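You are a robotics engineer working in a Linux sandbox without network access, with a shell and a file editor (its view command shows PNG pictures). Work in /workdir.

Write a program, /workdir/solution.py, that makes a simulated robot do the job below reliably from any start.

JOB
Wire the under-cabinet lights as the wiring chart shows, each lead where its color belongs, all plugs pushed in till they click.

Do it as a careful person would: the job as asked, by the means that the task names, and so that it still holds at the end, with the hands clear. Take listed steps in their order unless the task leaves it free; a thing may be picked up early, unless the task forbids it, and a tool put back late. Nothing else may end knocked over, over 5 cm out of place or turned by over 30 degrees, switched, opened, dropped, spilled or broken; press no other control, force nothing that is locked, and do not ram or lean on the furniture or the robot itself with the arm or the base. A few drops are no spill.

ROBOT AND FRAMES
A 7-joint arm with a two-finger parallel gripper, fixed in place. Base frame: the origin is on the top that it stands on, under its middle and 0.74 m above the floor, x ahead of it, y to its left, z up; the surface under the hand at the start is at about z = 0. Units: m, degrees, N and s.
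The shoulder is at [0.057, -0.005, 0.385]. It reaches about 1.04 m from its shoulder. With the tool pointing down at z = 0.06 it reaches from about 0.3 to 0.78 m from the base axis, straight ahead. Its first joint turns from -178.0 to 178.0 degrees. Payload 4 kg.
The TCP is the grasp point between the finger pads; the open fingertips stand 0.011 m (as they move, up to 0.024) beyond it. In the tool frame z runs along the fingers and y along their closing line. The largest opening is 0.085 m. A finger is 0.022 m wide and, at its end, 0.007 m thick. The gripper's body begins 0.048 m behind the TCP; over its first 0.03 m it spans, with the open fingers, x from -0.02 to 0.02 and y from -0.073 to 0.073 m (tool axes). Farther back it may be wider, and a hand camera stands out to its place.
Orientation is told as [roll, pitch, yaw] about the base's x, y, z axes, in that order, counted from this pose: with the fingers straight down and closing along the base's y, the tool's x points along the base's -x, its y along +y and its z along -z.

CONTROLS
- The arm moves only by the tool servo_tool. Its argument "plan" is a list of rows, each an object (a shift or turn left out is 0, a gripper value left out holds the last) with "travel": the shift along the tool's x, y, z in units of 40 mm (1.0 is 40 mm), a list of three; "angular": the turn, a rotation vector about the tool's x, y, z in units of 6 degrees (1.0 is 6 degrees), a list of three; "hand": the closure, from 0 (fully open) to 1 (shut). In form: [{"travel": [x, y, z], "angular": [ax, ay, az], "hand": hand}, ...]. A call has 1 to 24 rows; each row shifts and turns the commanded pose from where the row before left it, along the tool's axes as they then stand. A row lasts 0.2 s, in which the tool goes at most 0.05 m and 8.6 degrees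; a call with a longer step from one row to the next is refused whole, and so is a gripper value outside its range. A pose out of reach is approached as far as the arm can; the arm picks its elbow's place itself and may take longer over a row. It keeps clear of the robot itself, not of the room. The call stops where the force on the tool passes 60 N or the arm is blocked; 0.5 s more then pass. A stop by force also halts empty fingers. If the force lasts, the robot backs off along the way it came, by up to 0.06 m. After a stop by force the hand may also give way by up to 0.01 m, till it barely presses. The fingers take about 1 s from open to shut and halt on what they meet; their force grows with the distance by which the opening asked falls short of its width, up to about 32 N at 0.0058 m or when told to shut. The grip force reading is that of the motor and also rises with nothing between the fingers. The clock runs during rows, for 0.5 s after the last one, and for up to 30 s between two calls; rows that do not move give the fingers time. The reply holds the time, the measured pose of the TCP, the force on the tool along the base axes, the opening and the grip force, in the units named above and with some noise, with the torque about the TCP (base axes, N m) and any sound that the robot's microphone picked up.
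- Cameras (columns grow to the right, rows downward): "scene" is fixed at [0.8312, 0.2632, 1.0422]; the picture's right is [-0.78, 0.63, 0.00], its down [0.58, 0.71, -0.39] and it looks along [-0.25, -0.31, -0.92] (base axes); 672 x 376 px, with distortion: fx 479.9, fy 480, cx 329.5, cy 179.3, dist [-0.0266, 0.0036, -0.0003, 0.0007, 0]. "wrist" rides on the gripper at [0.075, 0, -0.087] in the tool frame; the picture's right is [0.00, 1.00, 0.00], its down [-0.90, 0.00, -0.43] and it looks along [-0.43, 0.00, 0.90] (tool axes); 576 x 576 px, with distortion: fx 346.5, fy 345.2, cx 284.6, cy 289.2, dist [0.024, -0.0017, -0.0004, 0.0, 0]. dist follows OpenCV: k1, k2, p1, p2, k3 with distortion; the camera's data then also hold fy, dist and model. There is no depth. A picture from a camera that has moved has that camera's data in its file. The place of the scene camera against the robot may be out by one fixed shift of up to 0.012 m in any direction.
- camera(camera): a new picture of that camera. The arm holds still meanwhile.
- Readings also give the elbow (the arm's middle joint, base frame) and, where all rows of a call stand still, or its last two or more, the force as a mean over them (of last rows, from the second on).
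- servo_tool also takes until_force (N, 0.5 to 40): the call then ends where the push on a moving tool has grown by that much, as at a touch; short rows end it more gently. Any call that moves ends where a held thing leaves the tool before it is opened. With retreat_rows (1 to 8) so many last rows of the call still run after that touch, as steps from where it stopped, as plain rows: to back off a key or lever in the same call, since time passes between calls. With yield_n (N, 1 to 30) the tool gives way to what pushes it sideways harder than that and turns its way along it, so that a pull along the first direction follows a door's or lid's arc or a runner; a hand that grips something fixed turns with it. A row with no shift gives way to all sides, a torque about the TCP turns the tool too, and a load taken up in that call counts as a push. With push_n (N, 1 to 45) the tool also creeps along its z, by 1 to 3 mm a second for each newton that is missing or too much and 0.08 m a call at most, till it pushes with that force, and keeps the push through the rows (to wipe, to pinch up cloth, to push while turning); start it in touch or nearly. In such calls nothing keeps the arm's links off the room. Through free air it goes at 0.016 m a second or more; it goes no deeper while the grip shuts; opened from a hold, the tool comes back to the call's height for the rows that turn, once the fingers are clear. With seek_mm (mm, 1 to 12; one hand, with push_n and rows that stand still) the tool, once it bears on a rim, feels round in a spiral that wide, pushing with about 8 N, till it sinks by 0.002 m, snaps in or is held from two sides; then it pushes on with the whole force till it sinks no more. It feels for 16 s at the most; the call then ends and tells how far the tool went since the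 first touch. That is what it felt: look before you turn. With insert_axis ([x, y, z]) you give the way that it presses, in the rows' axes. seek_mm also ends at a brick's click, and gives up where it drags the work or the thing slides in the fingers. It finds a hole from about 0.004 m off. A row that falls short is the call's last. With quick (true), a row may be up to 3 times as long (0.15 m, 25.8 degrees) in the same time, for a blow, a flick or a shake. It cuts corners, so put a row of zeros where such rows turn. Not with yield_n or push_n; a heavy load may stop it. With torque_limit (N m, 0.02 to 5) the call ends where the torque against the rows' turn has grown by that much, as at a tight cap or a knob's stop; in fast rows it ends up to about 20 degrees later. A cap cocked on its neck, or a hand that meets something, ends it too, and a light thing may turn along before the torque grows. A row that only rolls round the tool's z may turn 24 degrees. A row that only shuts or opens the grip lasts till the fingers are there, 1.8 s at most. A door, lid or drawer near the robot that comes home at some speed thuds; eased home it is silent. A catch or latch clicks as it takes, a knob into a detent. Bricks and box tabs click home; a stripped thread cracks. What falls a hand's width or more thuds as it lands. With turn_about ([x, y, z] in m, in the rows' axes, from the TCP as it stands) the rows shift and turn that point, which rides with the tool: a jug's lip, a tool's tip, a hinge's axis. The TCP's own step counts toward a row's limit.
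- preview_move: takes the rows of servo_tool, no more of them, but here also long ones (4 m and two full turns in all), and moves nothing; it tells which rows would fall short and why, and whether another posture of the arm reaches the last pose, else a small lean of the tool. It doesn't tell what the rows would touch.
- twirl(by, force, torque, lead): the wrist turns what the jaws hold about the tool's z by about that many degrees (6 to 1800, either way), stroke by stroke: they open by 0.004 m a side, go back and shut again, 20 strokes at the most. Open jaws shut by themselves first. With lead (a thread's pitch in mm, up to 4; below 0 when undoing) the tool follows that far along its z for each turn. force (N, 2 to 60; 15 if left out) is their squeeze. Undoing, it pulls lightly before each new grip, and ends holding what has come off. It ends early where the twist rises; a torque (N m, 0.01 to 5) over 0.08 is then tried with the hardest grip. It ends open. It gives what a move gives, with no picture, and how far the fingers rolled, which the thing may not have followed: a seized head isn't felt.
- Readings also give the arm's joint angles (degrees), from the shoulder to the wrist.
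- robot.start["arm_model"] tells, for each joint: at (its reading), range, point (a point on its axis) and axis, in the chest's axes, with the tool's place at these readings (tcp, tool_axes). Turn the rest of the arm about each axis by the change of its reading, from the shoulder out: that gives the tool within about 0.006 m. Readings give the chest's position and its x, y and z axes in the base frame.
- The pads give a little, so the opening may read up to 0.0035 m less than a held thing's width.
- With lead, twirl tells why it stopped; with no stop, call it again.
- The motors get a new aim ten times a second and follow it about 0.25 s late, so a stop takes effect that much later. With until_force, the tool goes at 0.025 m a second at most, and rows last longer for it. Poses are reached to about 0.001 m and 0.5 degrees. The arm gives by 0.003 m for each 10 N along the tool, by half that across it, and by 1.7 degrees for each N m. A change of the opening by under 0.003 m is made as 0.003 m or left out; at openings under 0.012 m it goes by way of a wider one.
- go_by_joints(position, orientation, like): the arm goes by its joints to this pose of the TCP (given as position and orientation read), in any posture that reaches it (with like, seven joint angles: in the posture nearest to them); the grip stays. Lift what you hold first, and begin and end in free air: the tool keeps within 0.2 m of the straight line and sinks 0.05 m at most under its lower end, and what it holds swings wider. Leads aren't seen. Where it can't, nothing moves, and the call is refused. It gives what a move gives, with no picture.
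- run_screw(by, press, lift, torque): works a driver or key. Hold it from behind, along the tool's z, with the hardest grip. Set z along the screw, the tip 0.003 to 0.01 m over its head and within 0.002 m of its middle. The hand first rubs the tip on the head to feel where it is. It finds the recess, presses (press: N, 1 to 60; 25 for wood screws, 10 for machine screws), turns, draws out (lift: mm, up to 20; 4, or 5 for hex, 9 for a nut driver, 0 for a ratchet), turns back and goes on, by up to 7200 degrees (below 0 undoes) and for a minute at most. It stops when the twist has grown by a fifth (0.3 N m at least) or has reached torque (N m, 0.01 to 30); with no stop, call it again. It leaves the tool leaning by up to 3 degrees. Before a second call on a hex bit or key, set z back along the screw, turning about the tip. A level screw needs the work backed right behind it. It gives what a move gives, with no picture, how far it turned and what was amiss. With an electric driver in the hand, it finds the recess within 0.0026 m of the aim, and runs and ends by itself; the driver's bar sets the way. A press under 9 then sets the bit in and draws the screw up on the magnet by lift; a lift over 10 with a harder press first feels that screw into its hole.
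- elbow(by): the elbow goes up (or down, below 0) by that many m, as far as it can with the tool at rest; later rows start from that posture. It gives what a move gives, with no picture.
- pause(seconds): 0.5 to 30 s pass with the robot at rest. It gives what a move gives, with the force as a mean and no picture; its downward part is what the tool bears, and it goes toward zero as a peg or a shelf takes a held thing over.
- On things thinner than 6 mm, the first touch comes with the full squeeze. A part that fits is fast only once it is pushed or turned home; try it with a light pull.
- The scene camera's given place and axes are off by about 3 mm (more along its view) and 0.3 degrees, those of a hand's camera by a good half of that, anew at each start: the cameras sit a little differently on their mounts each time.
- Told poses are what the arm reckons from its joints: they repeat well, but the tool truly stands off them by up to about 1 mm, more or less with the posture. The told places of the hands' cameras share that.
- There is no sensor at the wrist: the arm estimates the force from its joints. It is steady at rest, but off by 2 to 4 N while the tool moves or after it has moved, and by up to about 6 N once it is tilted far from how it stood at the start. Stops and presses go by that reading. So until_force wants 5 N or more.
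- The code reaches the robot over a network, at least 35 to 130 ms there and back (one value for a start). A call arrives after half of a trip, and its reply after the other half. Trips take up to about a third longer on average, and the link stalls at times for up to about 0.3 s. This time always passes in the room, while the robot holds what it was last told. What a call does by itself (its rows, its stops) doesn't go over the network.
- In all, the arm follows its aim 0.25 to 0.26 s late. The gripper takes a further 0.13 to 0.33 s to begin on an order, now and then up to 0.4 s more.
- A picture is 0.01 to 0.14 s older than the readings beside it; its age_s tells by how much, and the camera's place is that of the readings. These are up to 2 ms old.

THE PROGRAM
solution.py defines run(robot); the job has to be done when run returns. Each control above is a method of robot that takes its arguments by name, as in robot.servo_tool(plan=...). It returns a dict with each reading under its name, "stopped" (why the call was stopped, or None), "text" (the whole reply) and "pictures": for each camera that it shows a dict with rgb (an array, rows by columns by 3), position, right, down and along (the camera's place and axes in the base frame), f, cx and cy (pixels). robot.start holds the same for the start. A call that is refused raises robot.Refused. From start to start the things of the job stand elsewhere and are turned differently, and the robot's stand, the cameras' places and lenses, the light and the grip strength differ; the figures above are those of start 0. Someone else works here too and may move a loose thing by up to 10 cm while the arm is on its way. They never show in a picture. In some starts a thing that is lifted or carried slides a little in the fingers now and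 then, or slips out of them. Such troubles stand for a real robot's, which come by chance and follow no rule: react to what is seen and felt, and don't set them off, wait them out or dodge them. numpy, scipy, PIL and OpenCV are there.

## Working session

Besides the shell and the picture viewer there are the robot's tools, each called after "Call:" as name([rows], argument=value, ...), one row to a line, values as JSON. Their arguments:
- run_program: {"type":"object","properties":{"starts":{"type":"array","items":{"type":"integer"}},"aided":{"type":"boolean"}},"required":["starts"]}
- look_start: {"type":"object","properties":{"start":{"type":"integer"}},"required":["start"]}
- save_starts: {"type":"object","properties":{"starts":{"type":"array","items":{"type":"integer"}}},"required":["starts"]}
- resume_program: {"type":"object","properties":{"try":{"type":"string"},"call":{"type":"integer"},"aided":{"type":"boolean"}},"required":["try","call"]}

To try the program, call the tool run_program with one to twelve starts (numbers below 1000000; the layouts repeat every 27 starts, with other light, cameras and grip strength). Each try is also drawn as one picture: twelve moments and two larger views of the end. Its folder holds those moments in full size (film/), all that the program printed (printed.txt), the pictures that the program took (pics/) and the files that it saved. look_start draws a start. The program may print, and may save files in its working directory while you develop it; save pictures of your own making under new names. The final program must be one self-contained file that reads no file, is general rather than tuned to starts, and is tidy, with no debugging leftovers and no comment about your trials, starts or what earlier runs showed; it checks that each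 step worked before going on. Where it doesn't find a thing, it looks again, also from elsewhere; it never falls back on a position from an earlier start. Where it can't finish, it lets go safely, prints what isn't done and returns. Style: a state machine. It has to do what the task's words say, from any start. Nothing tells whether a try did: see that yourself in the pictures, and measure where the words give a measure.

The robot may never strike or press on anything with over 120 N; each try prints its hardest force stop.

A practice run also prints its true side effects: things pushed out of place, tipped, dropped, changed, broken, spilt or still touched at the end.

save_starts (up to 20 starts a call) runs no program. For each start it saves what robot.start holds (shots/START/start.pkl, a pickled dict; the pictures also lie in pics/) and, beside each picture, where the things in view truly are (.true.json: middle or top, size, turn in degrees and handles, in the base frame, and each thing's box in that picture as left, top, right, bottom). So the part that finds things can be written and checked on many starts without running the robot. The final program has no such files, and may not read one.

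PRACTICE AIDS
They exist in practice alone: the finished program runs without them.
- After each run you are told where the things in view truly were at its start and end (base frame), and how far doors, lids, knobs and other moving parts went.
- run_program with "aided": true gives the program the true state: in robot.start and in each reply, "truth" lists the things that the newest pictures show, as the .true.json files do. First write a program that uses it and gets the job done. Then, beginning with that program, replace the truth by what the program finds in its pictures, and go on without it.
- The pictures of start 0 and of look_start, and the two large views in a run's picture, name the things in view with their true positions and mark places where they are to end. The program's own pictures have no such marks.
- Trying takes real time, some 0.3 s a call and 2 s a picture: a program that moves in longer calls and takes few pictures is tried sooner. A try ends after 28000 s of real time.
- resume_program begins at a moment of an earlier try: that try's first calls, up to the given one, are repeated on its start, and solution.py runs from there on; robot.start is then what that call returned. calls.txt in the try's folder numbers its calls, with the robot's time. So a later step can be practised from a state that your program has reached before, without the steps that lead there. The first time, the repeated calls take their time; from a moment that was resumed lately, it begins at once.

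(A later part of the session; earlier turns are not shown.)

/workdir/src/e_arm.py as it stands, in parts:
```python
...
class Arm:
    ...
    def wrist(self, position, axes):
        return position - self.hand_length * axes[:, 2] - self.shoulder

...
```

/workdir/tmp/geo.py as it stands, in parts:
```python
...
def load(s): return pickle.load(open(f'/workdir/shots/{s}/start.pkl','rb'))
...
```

View /workdir/tmp/end1.png

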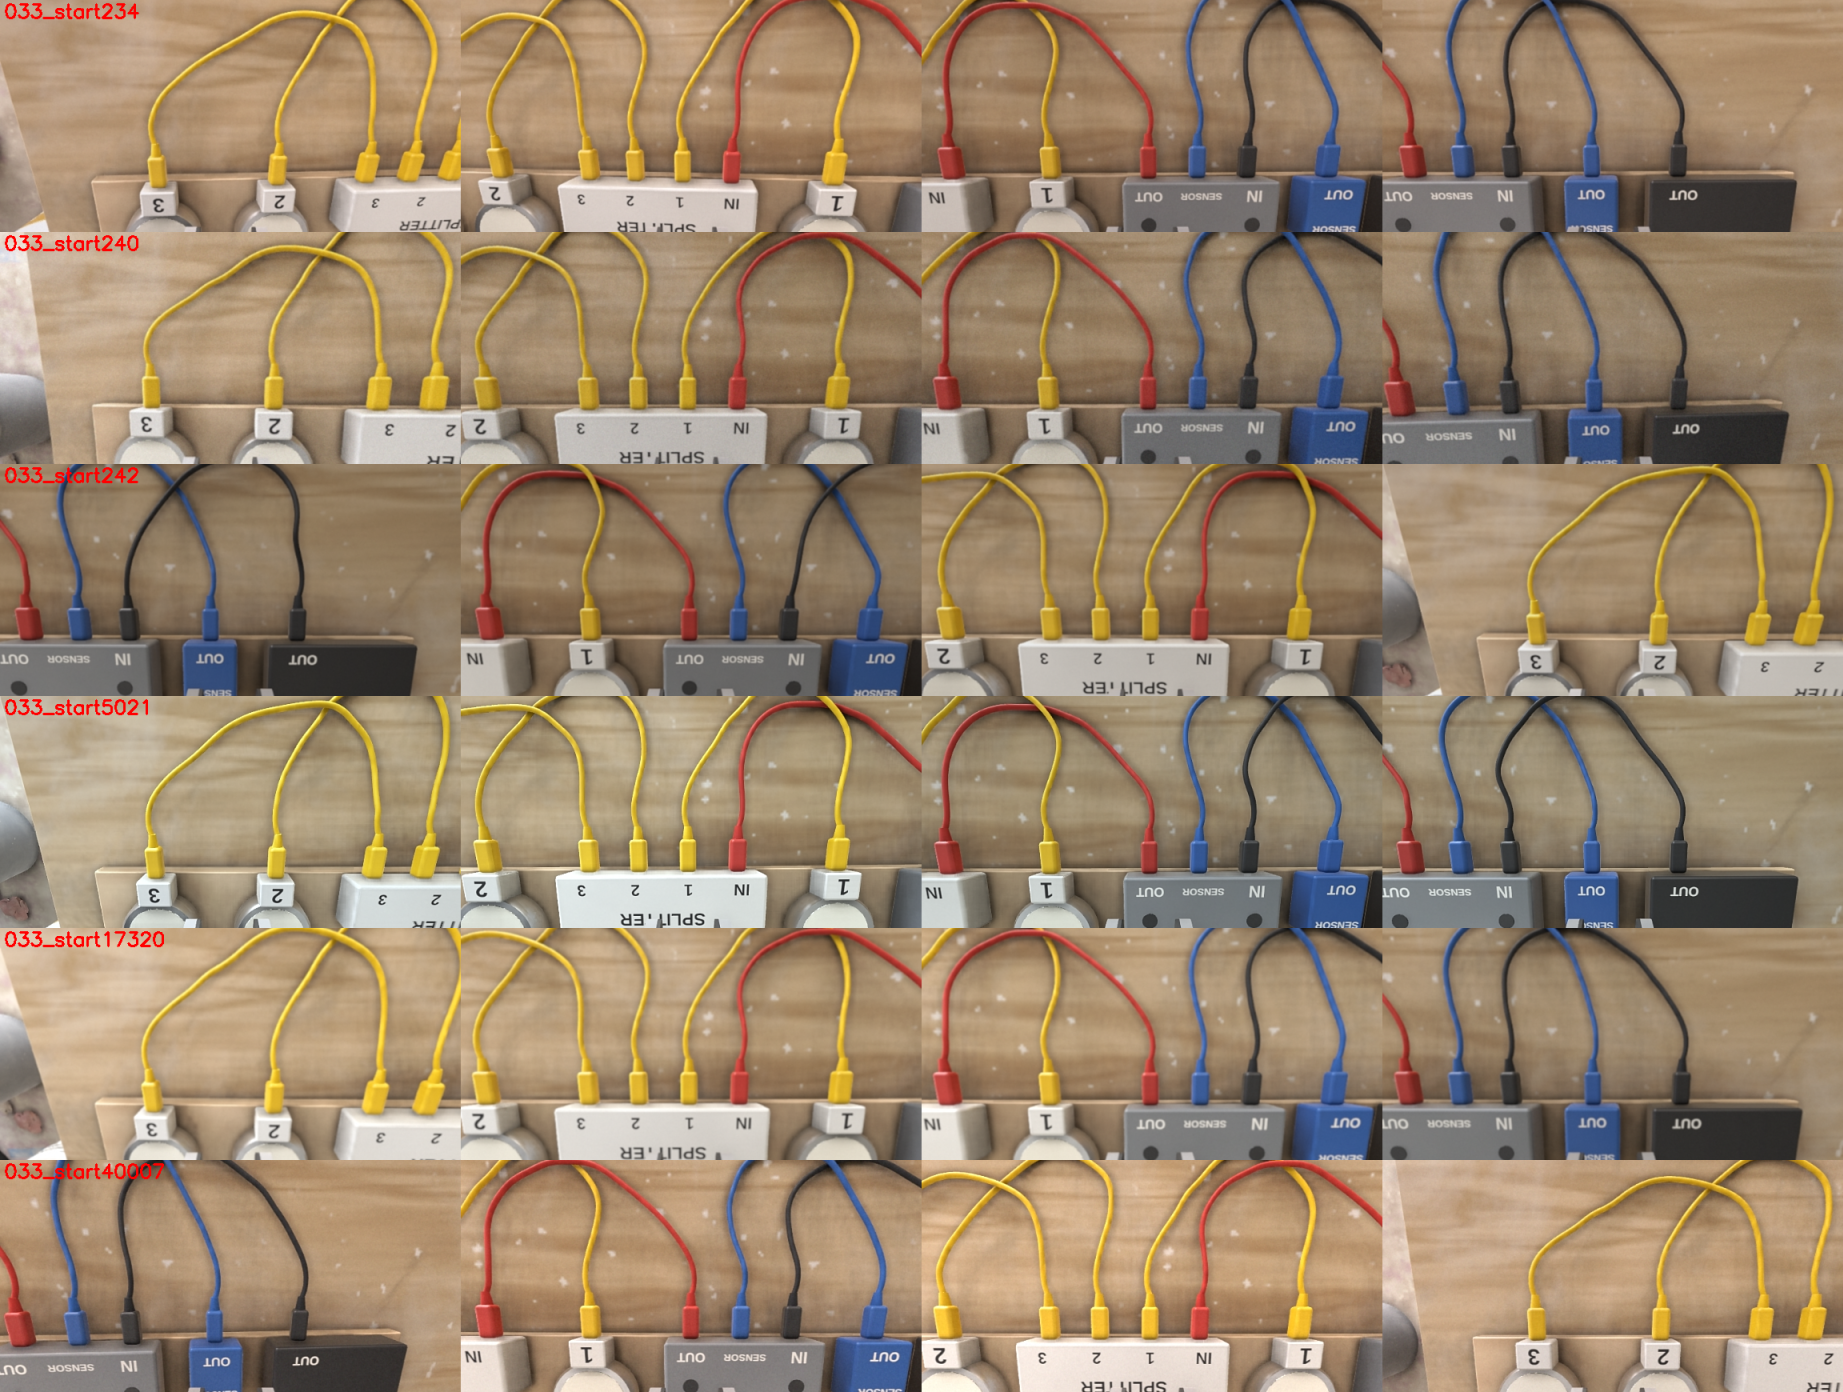

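View /workdir/tmp/end2.png

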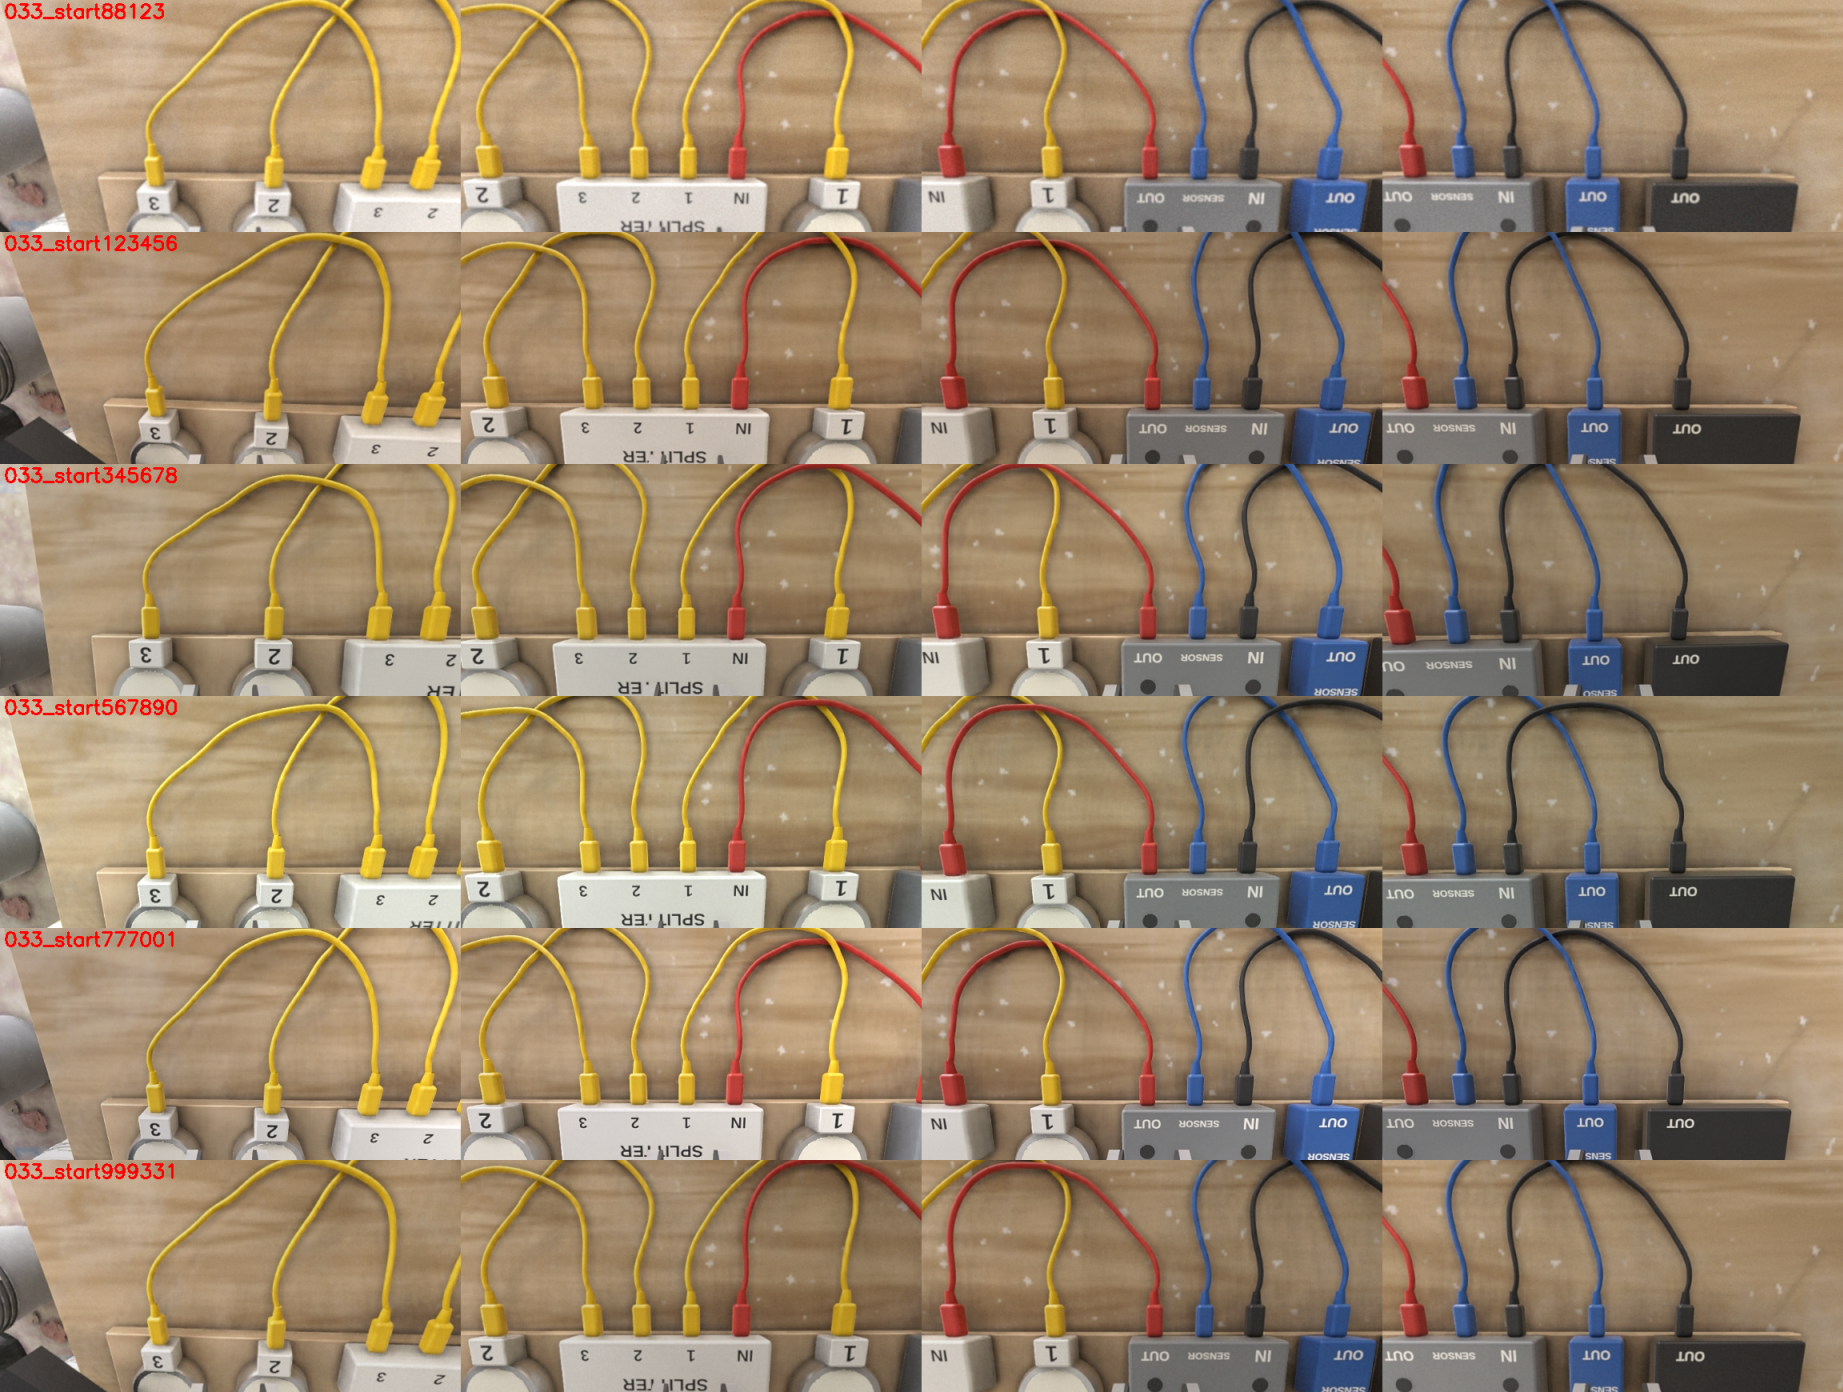

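```bash
cd /workdir && cat runs/032_start232/pics/021_wrist.json 2>/dev/null | head -c 600; ls runs/032_start232/pics | head -8; cat > tmp/fsv.py <<'E'
import sys,glob,json,cv2,numpy as np
r=sys.argv[1]
fs=sorted(glob.glob(f'runs/{r}/pics/*wrist.json'))
ims=[]
seq=''
for f in fs:
    j=json.load(open(f)); z=j['position'][2]
    seq+='S' if z>0.36 else 'c'
print(r,seq)
E
for r in 032_start227 032_start228 032_start232 032_start233 033_start123456; do python tmp/fsv.py $r; done
```

```text
000_scene.json
000_scene.png
000_wrist.json
000_wrist.png
003_wrist.json
003_wrist.png
005_wrist.json
005_wrist.png
032_start227 cSScccccSSccSSccSSccSSSccSSccSSSccSSccSSccSSccSSccSSccSScccccc
032_start228 SSScccccSSccSSSccSSccSSccSSSSccSSSccSSccSSSSccSSSccSSccSSSccSSccSSSccSSccSSScccccc
032_start232 SSScccccSSccSSccSSccSSccSSSSccSSSccSSccSSccSSccSSccSSSccSSccSSSccSSccSSScccccc
032_start233 SSScccccSSccSSccSSSSccSSSSccSSccSSccSSccSSccSSSSccSSSccSSccSSSccSSccSSSccSSccSSScccccc
033_start123456 SSScccccSSccSSSccSSccSSccSSSSccSSSccSSccSSSccSSccSSccSSSccSSccSSSccSSccSSScccccc
```

```bash
cd /workdir && cat > tmp/fsv.py <<'E'
import sys,glob,json,cv2,numpy as np
r=sys.argv[1]
fs=sorted(glob.glob(f'runs/{r}/pics/*wrist.json'))[8:-4]
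ims=[]
for k,f in enumerate(fs):
    im=cv2.imread(f.replace('.json','.png'))[:400]
    im=cv2.resize(im,(230,160),interpolation=cv2.INTER_AREA)
    cv2.putText(im,f.split('/')[-1][:3],(3,16),0,0.55,(0,0,255),2)
    ims.append(im)
while len(ims)%8: ims.append(np.zeros_like(ims[0]))
cv2.imwrite(sys.argv[2],np.vstack([np.hstack(ims[i:i+8]) for i in range(0,len(ims),8)]))
E
python tmp/fsv.py 032_start233 tmp/s1.png; python tmp/fsv.py 032_start232 tmp/s2.png; python tmp/fsv.py 033_start123456 tmp/s3.png
```

```text
(no output)
```

View /workdir/tmp/s1.png

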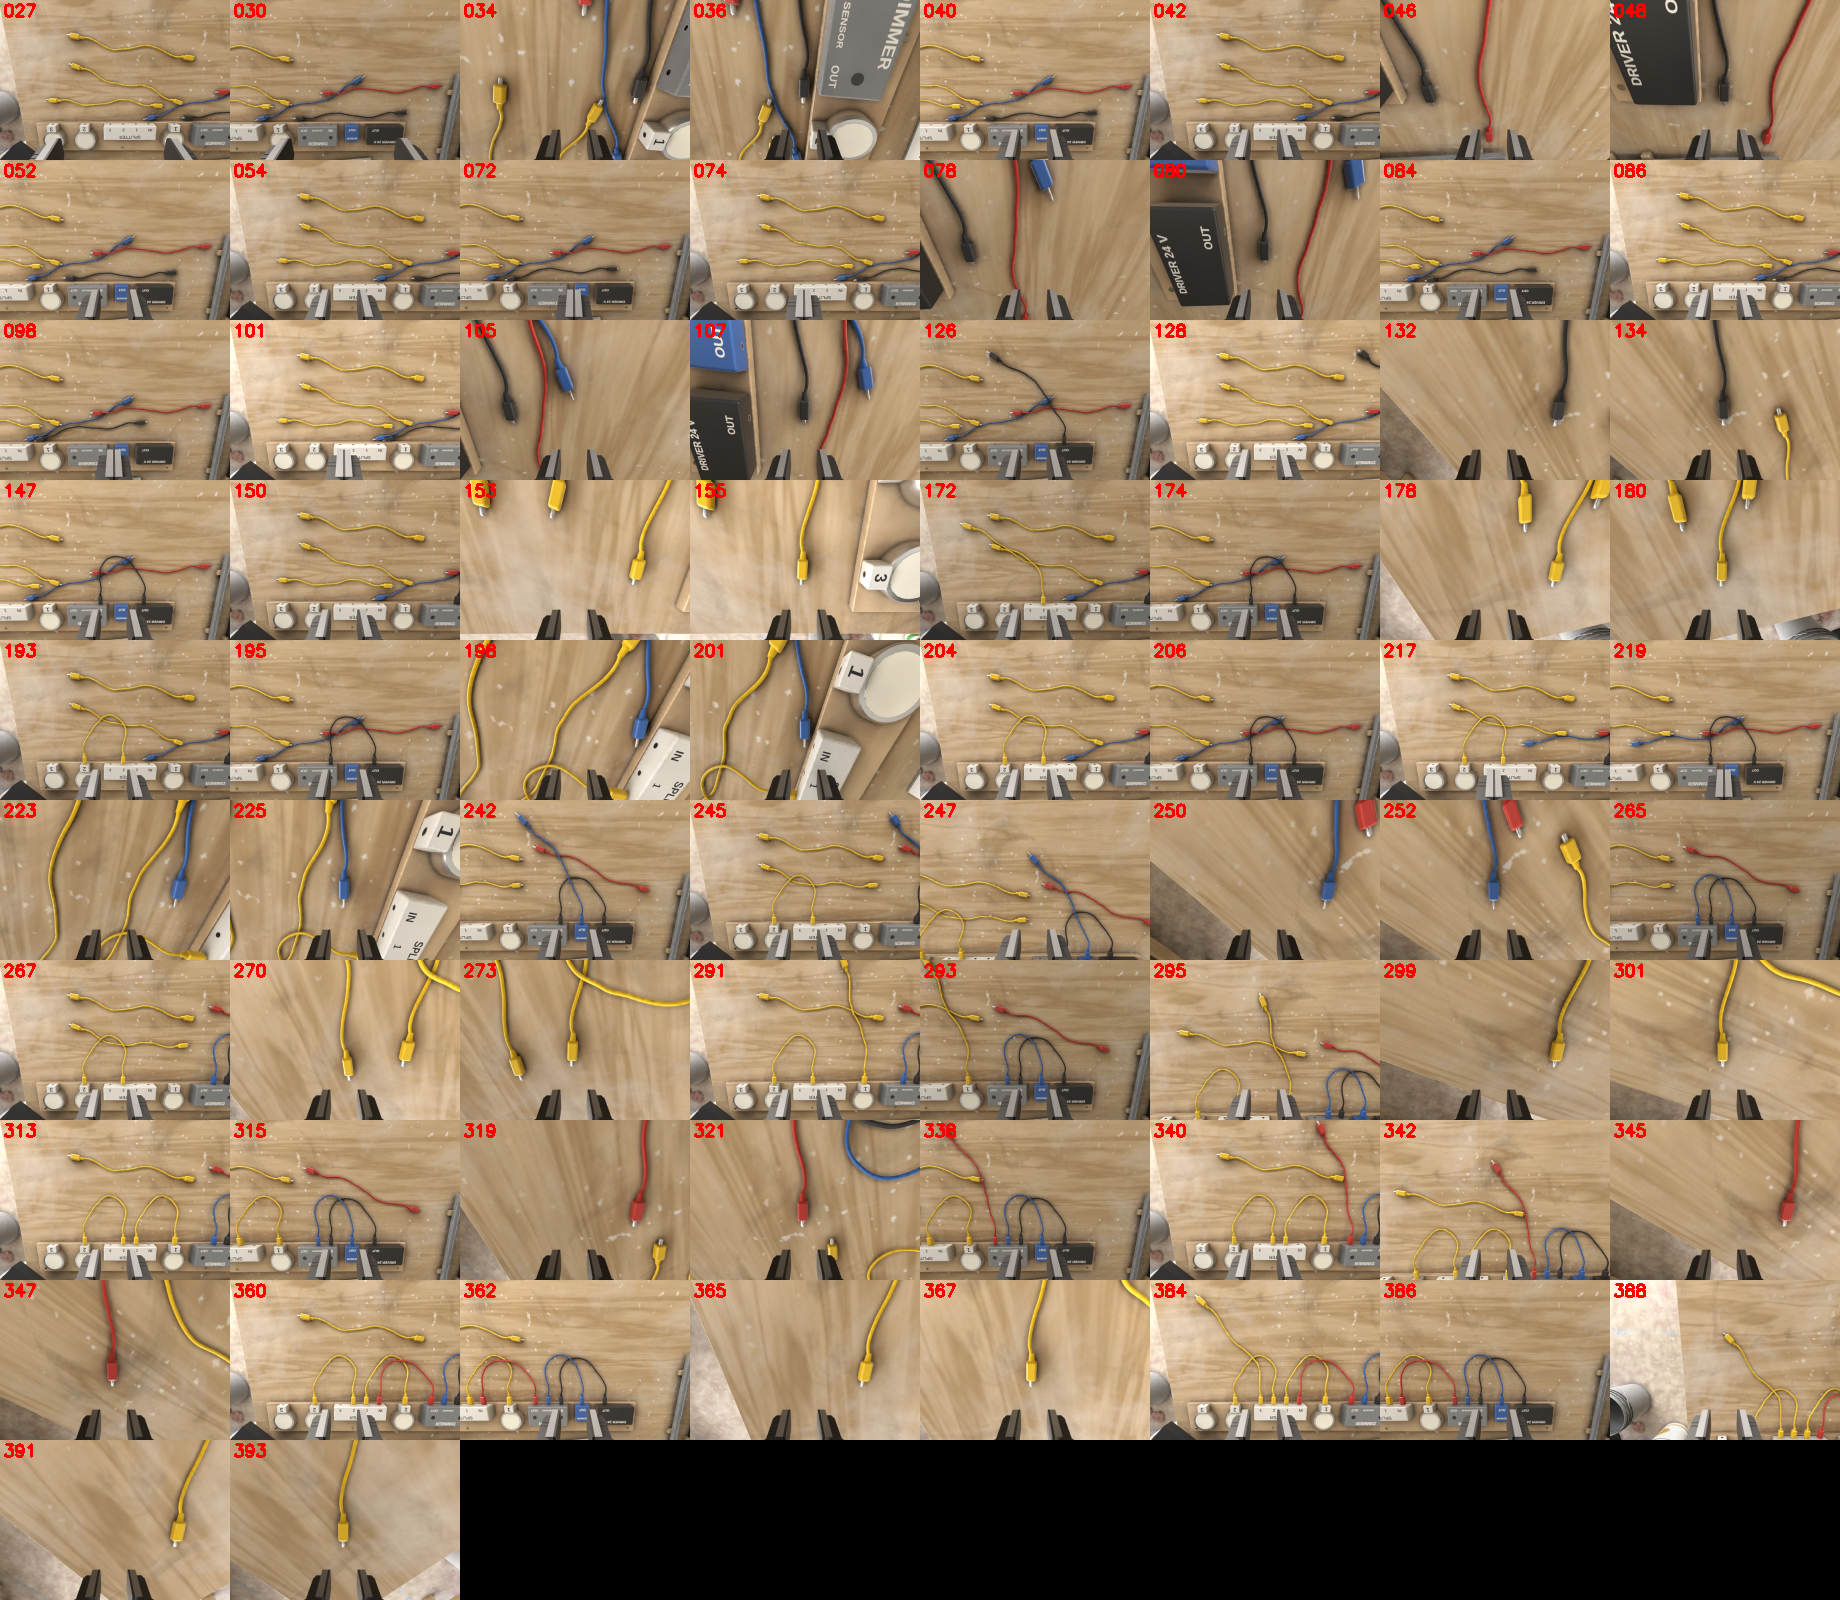

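View /workdir/tmp/s2.png

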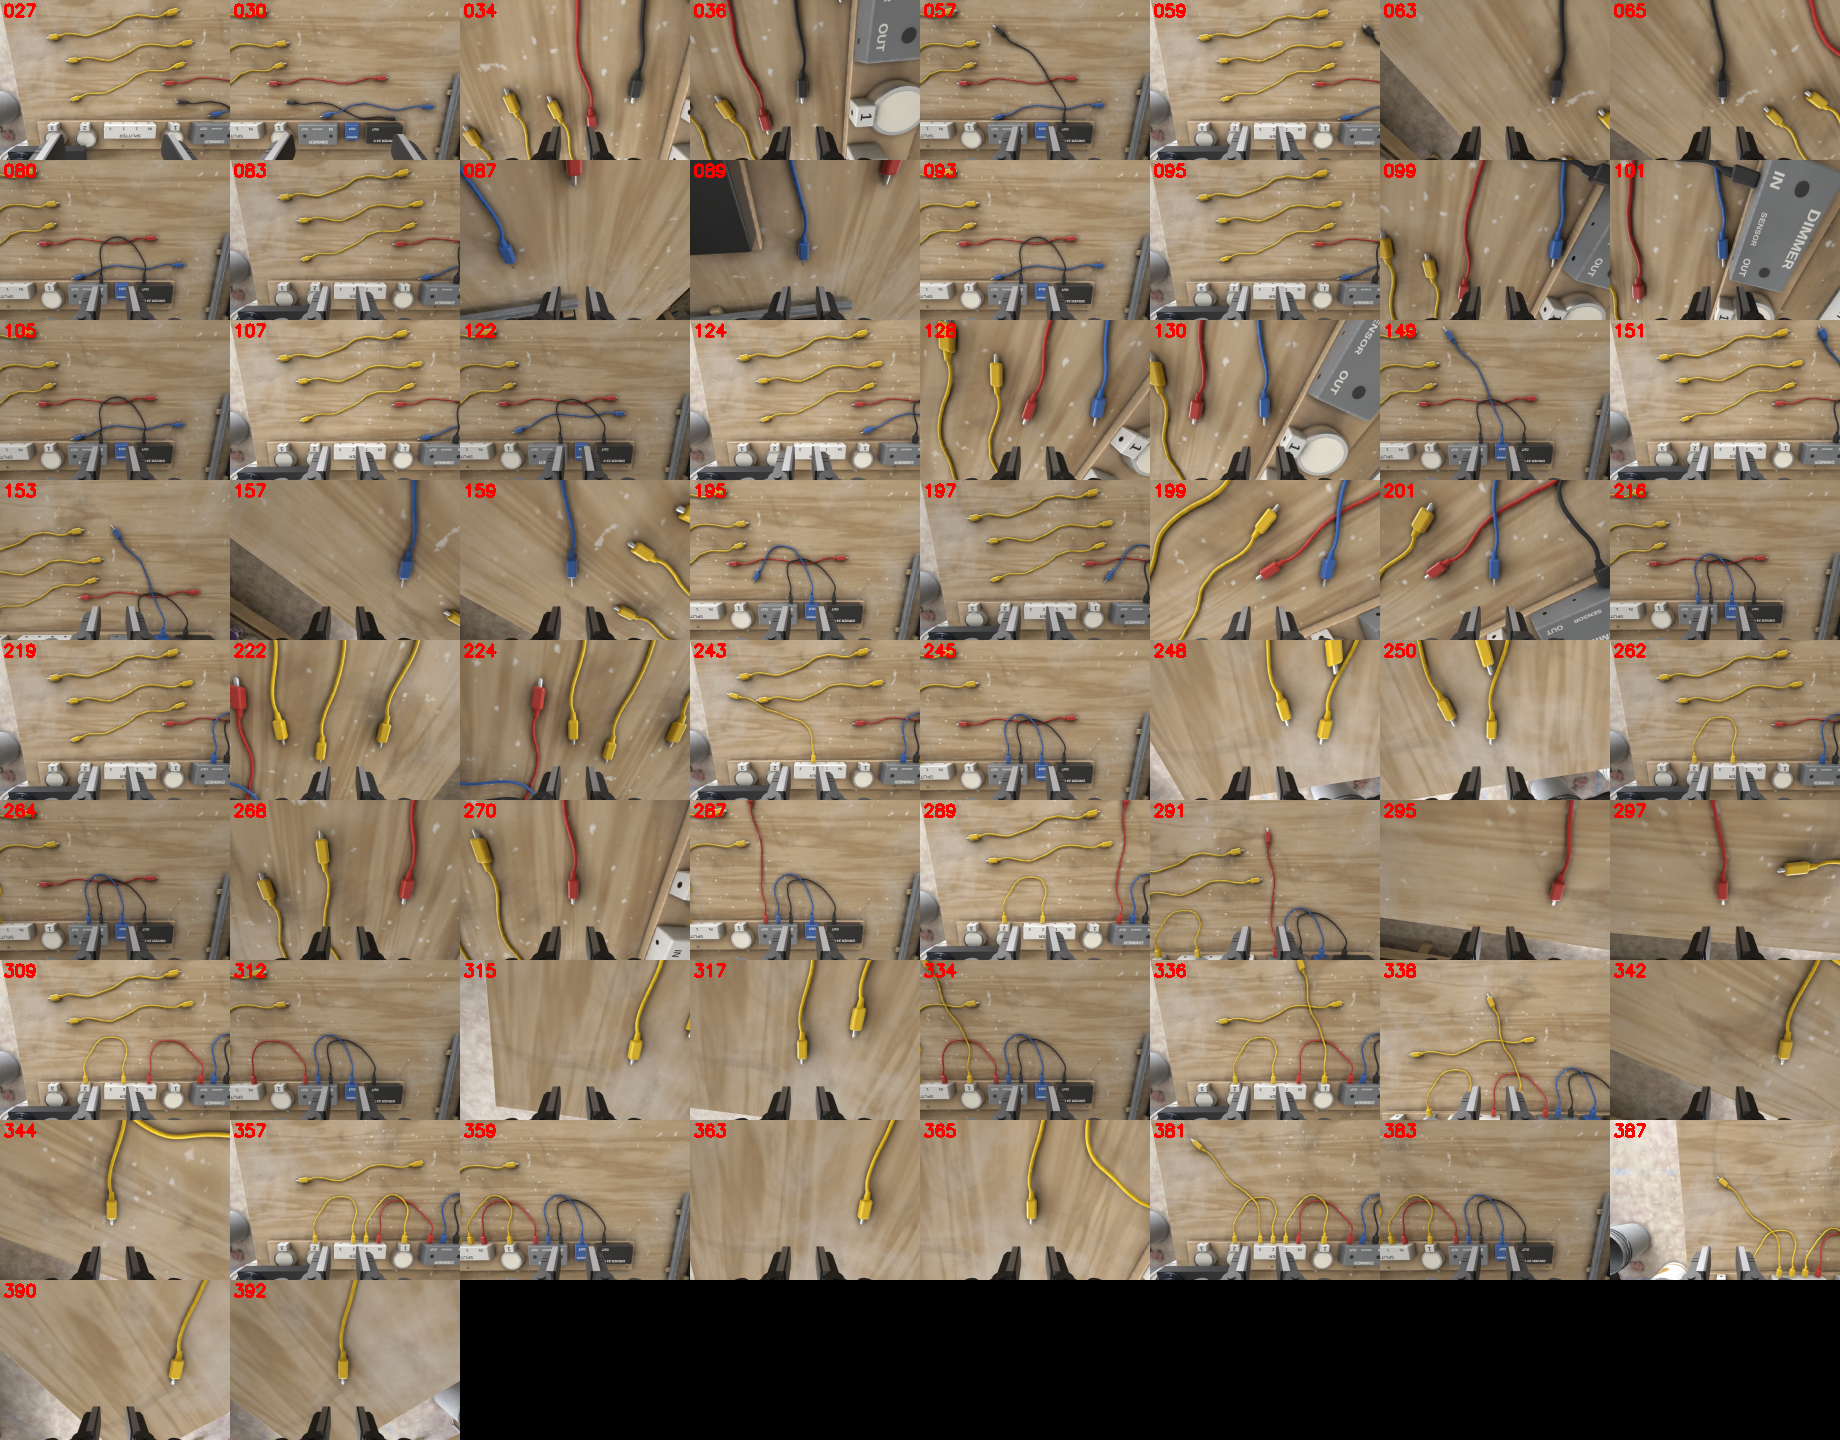

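View /workdir/tmp/s3.png

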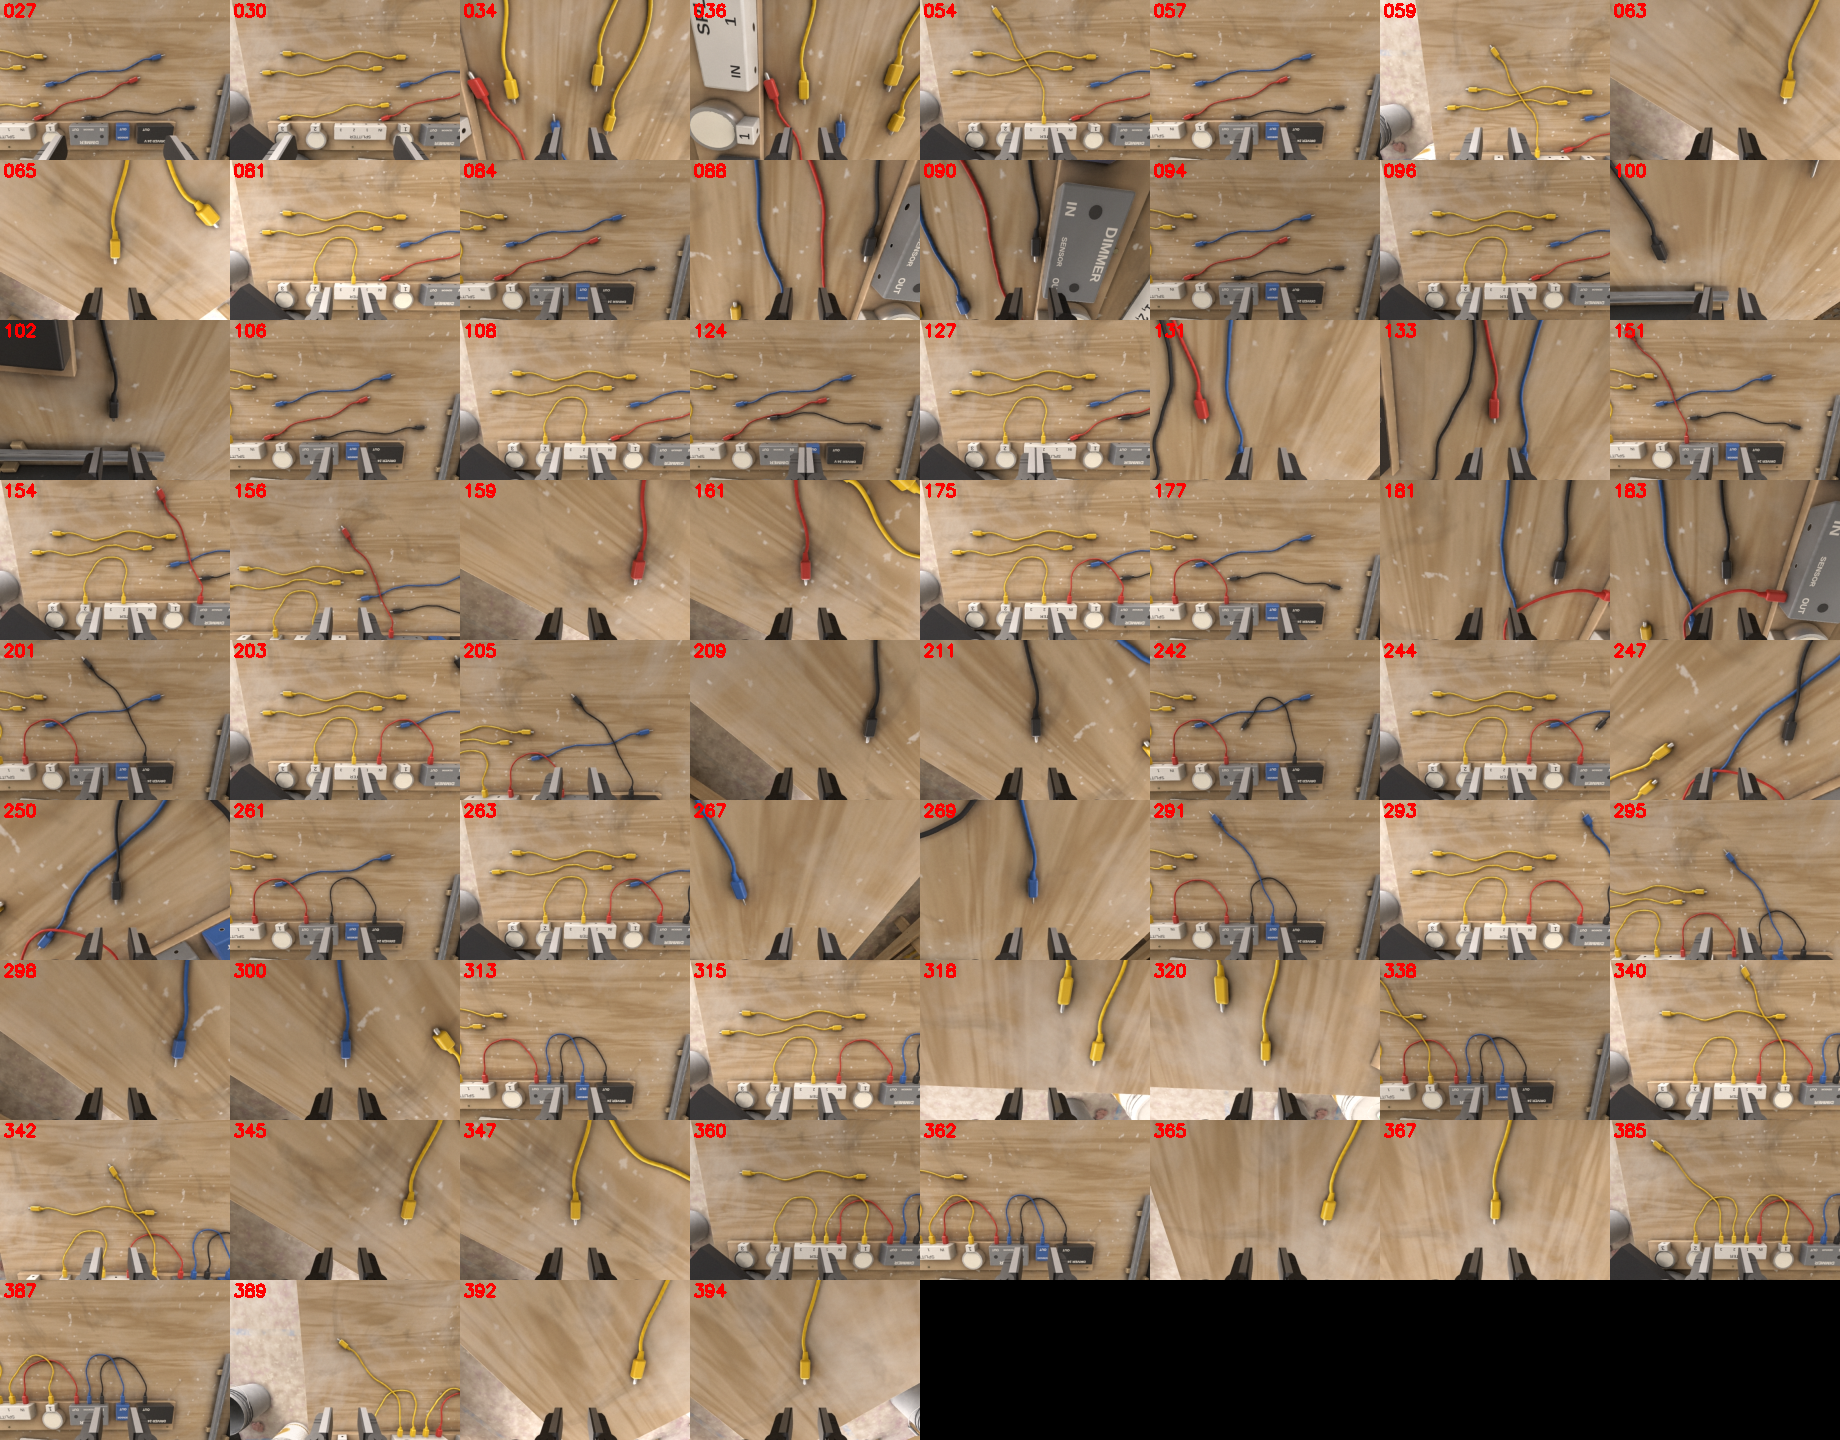

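```bash
cd /workdir && python tmp/fsv.py 032_start228 tmp/s1.png; md5sum solution.py
```

```text
41cc370b20609984aef0f7b1c038b06e  solution.py
```

View /workdir/tmp/s1.png

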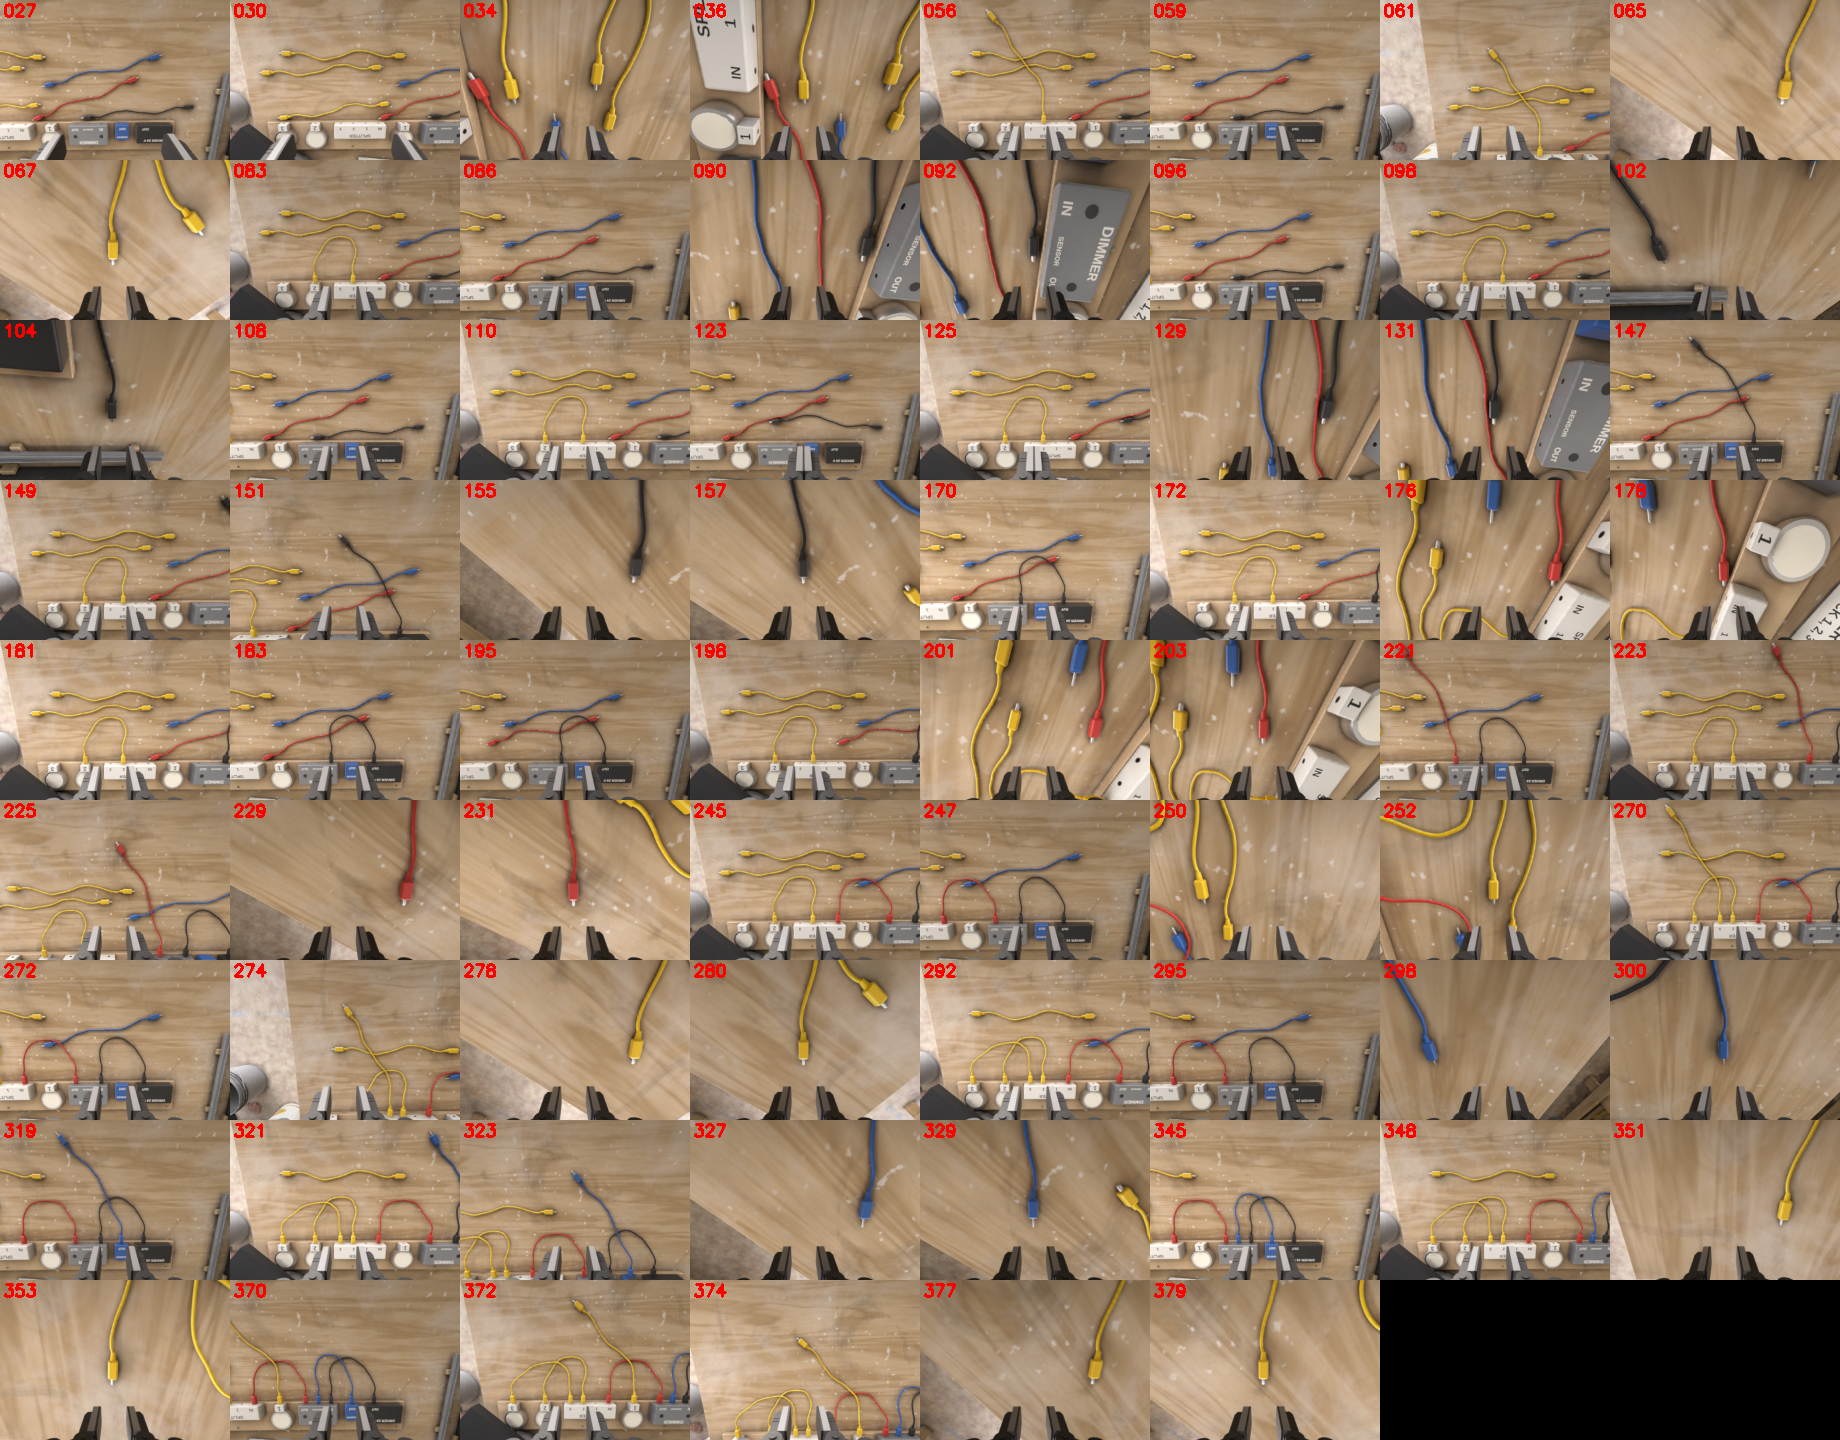

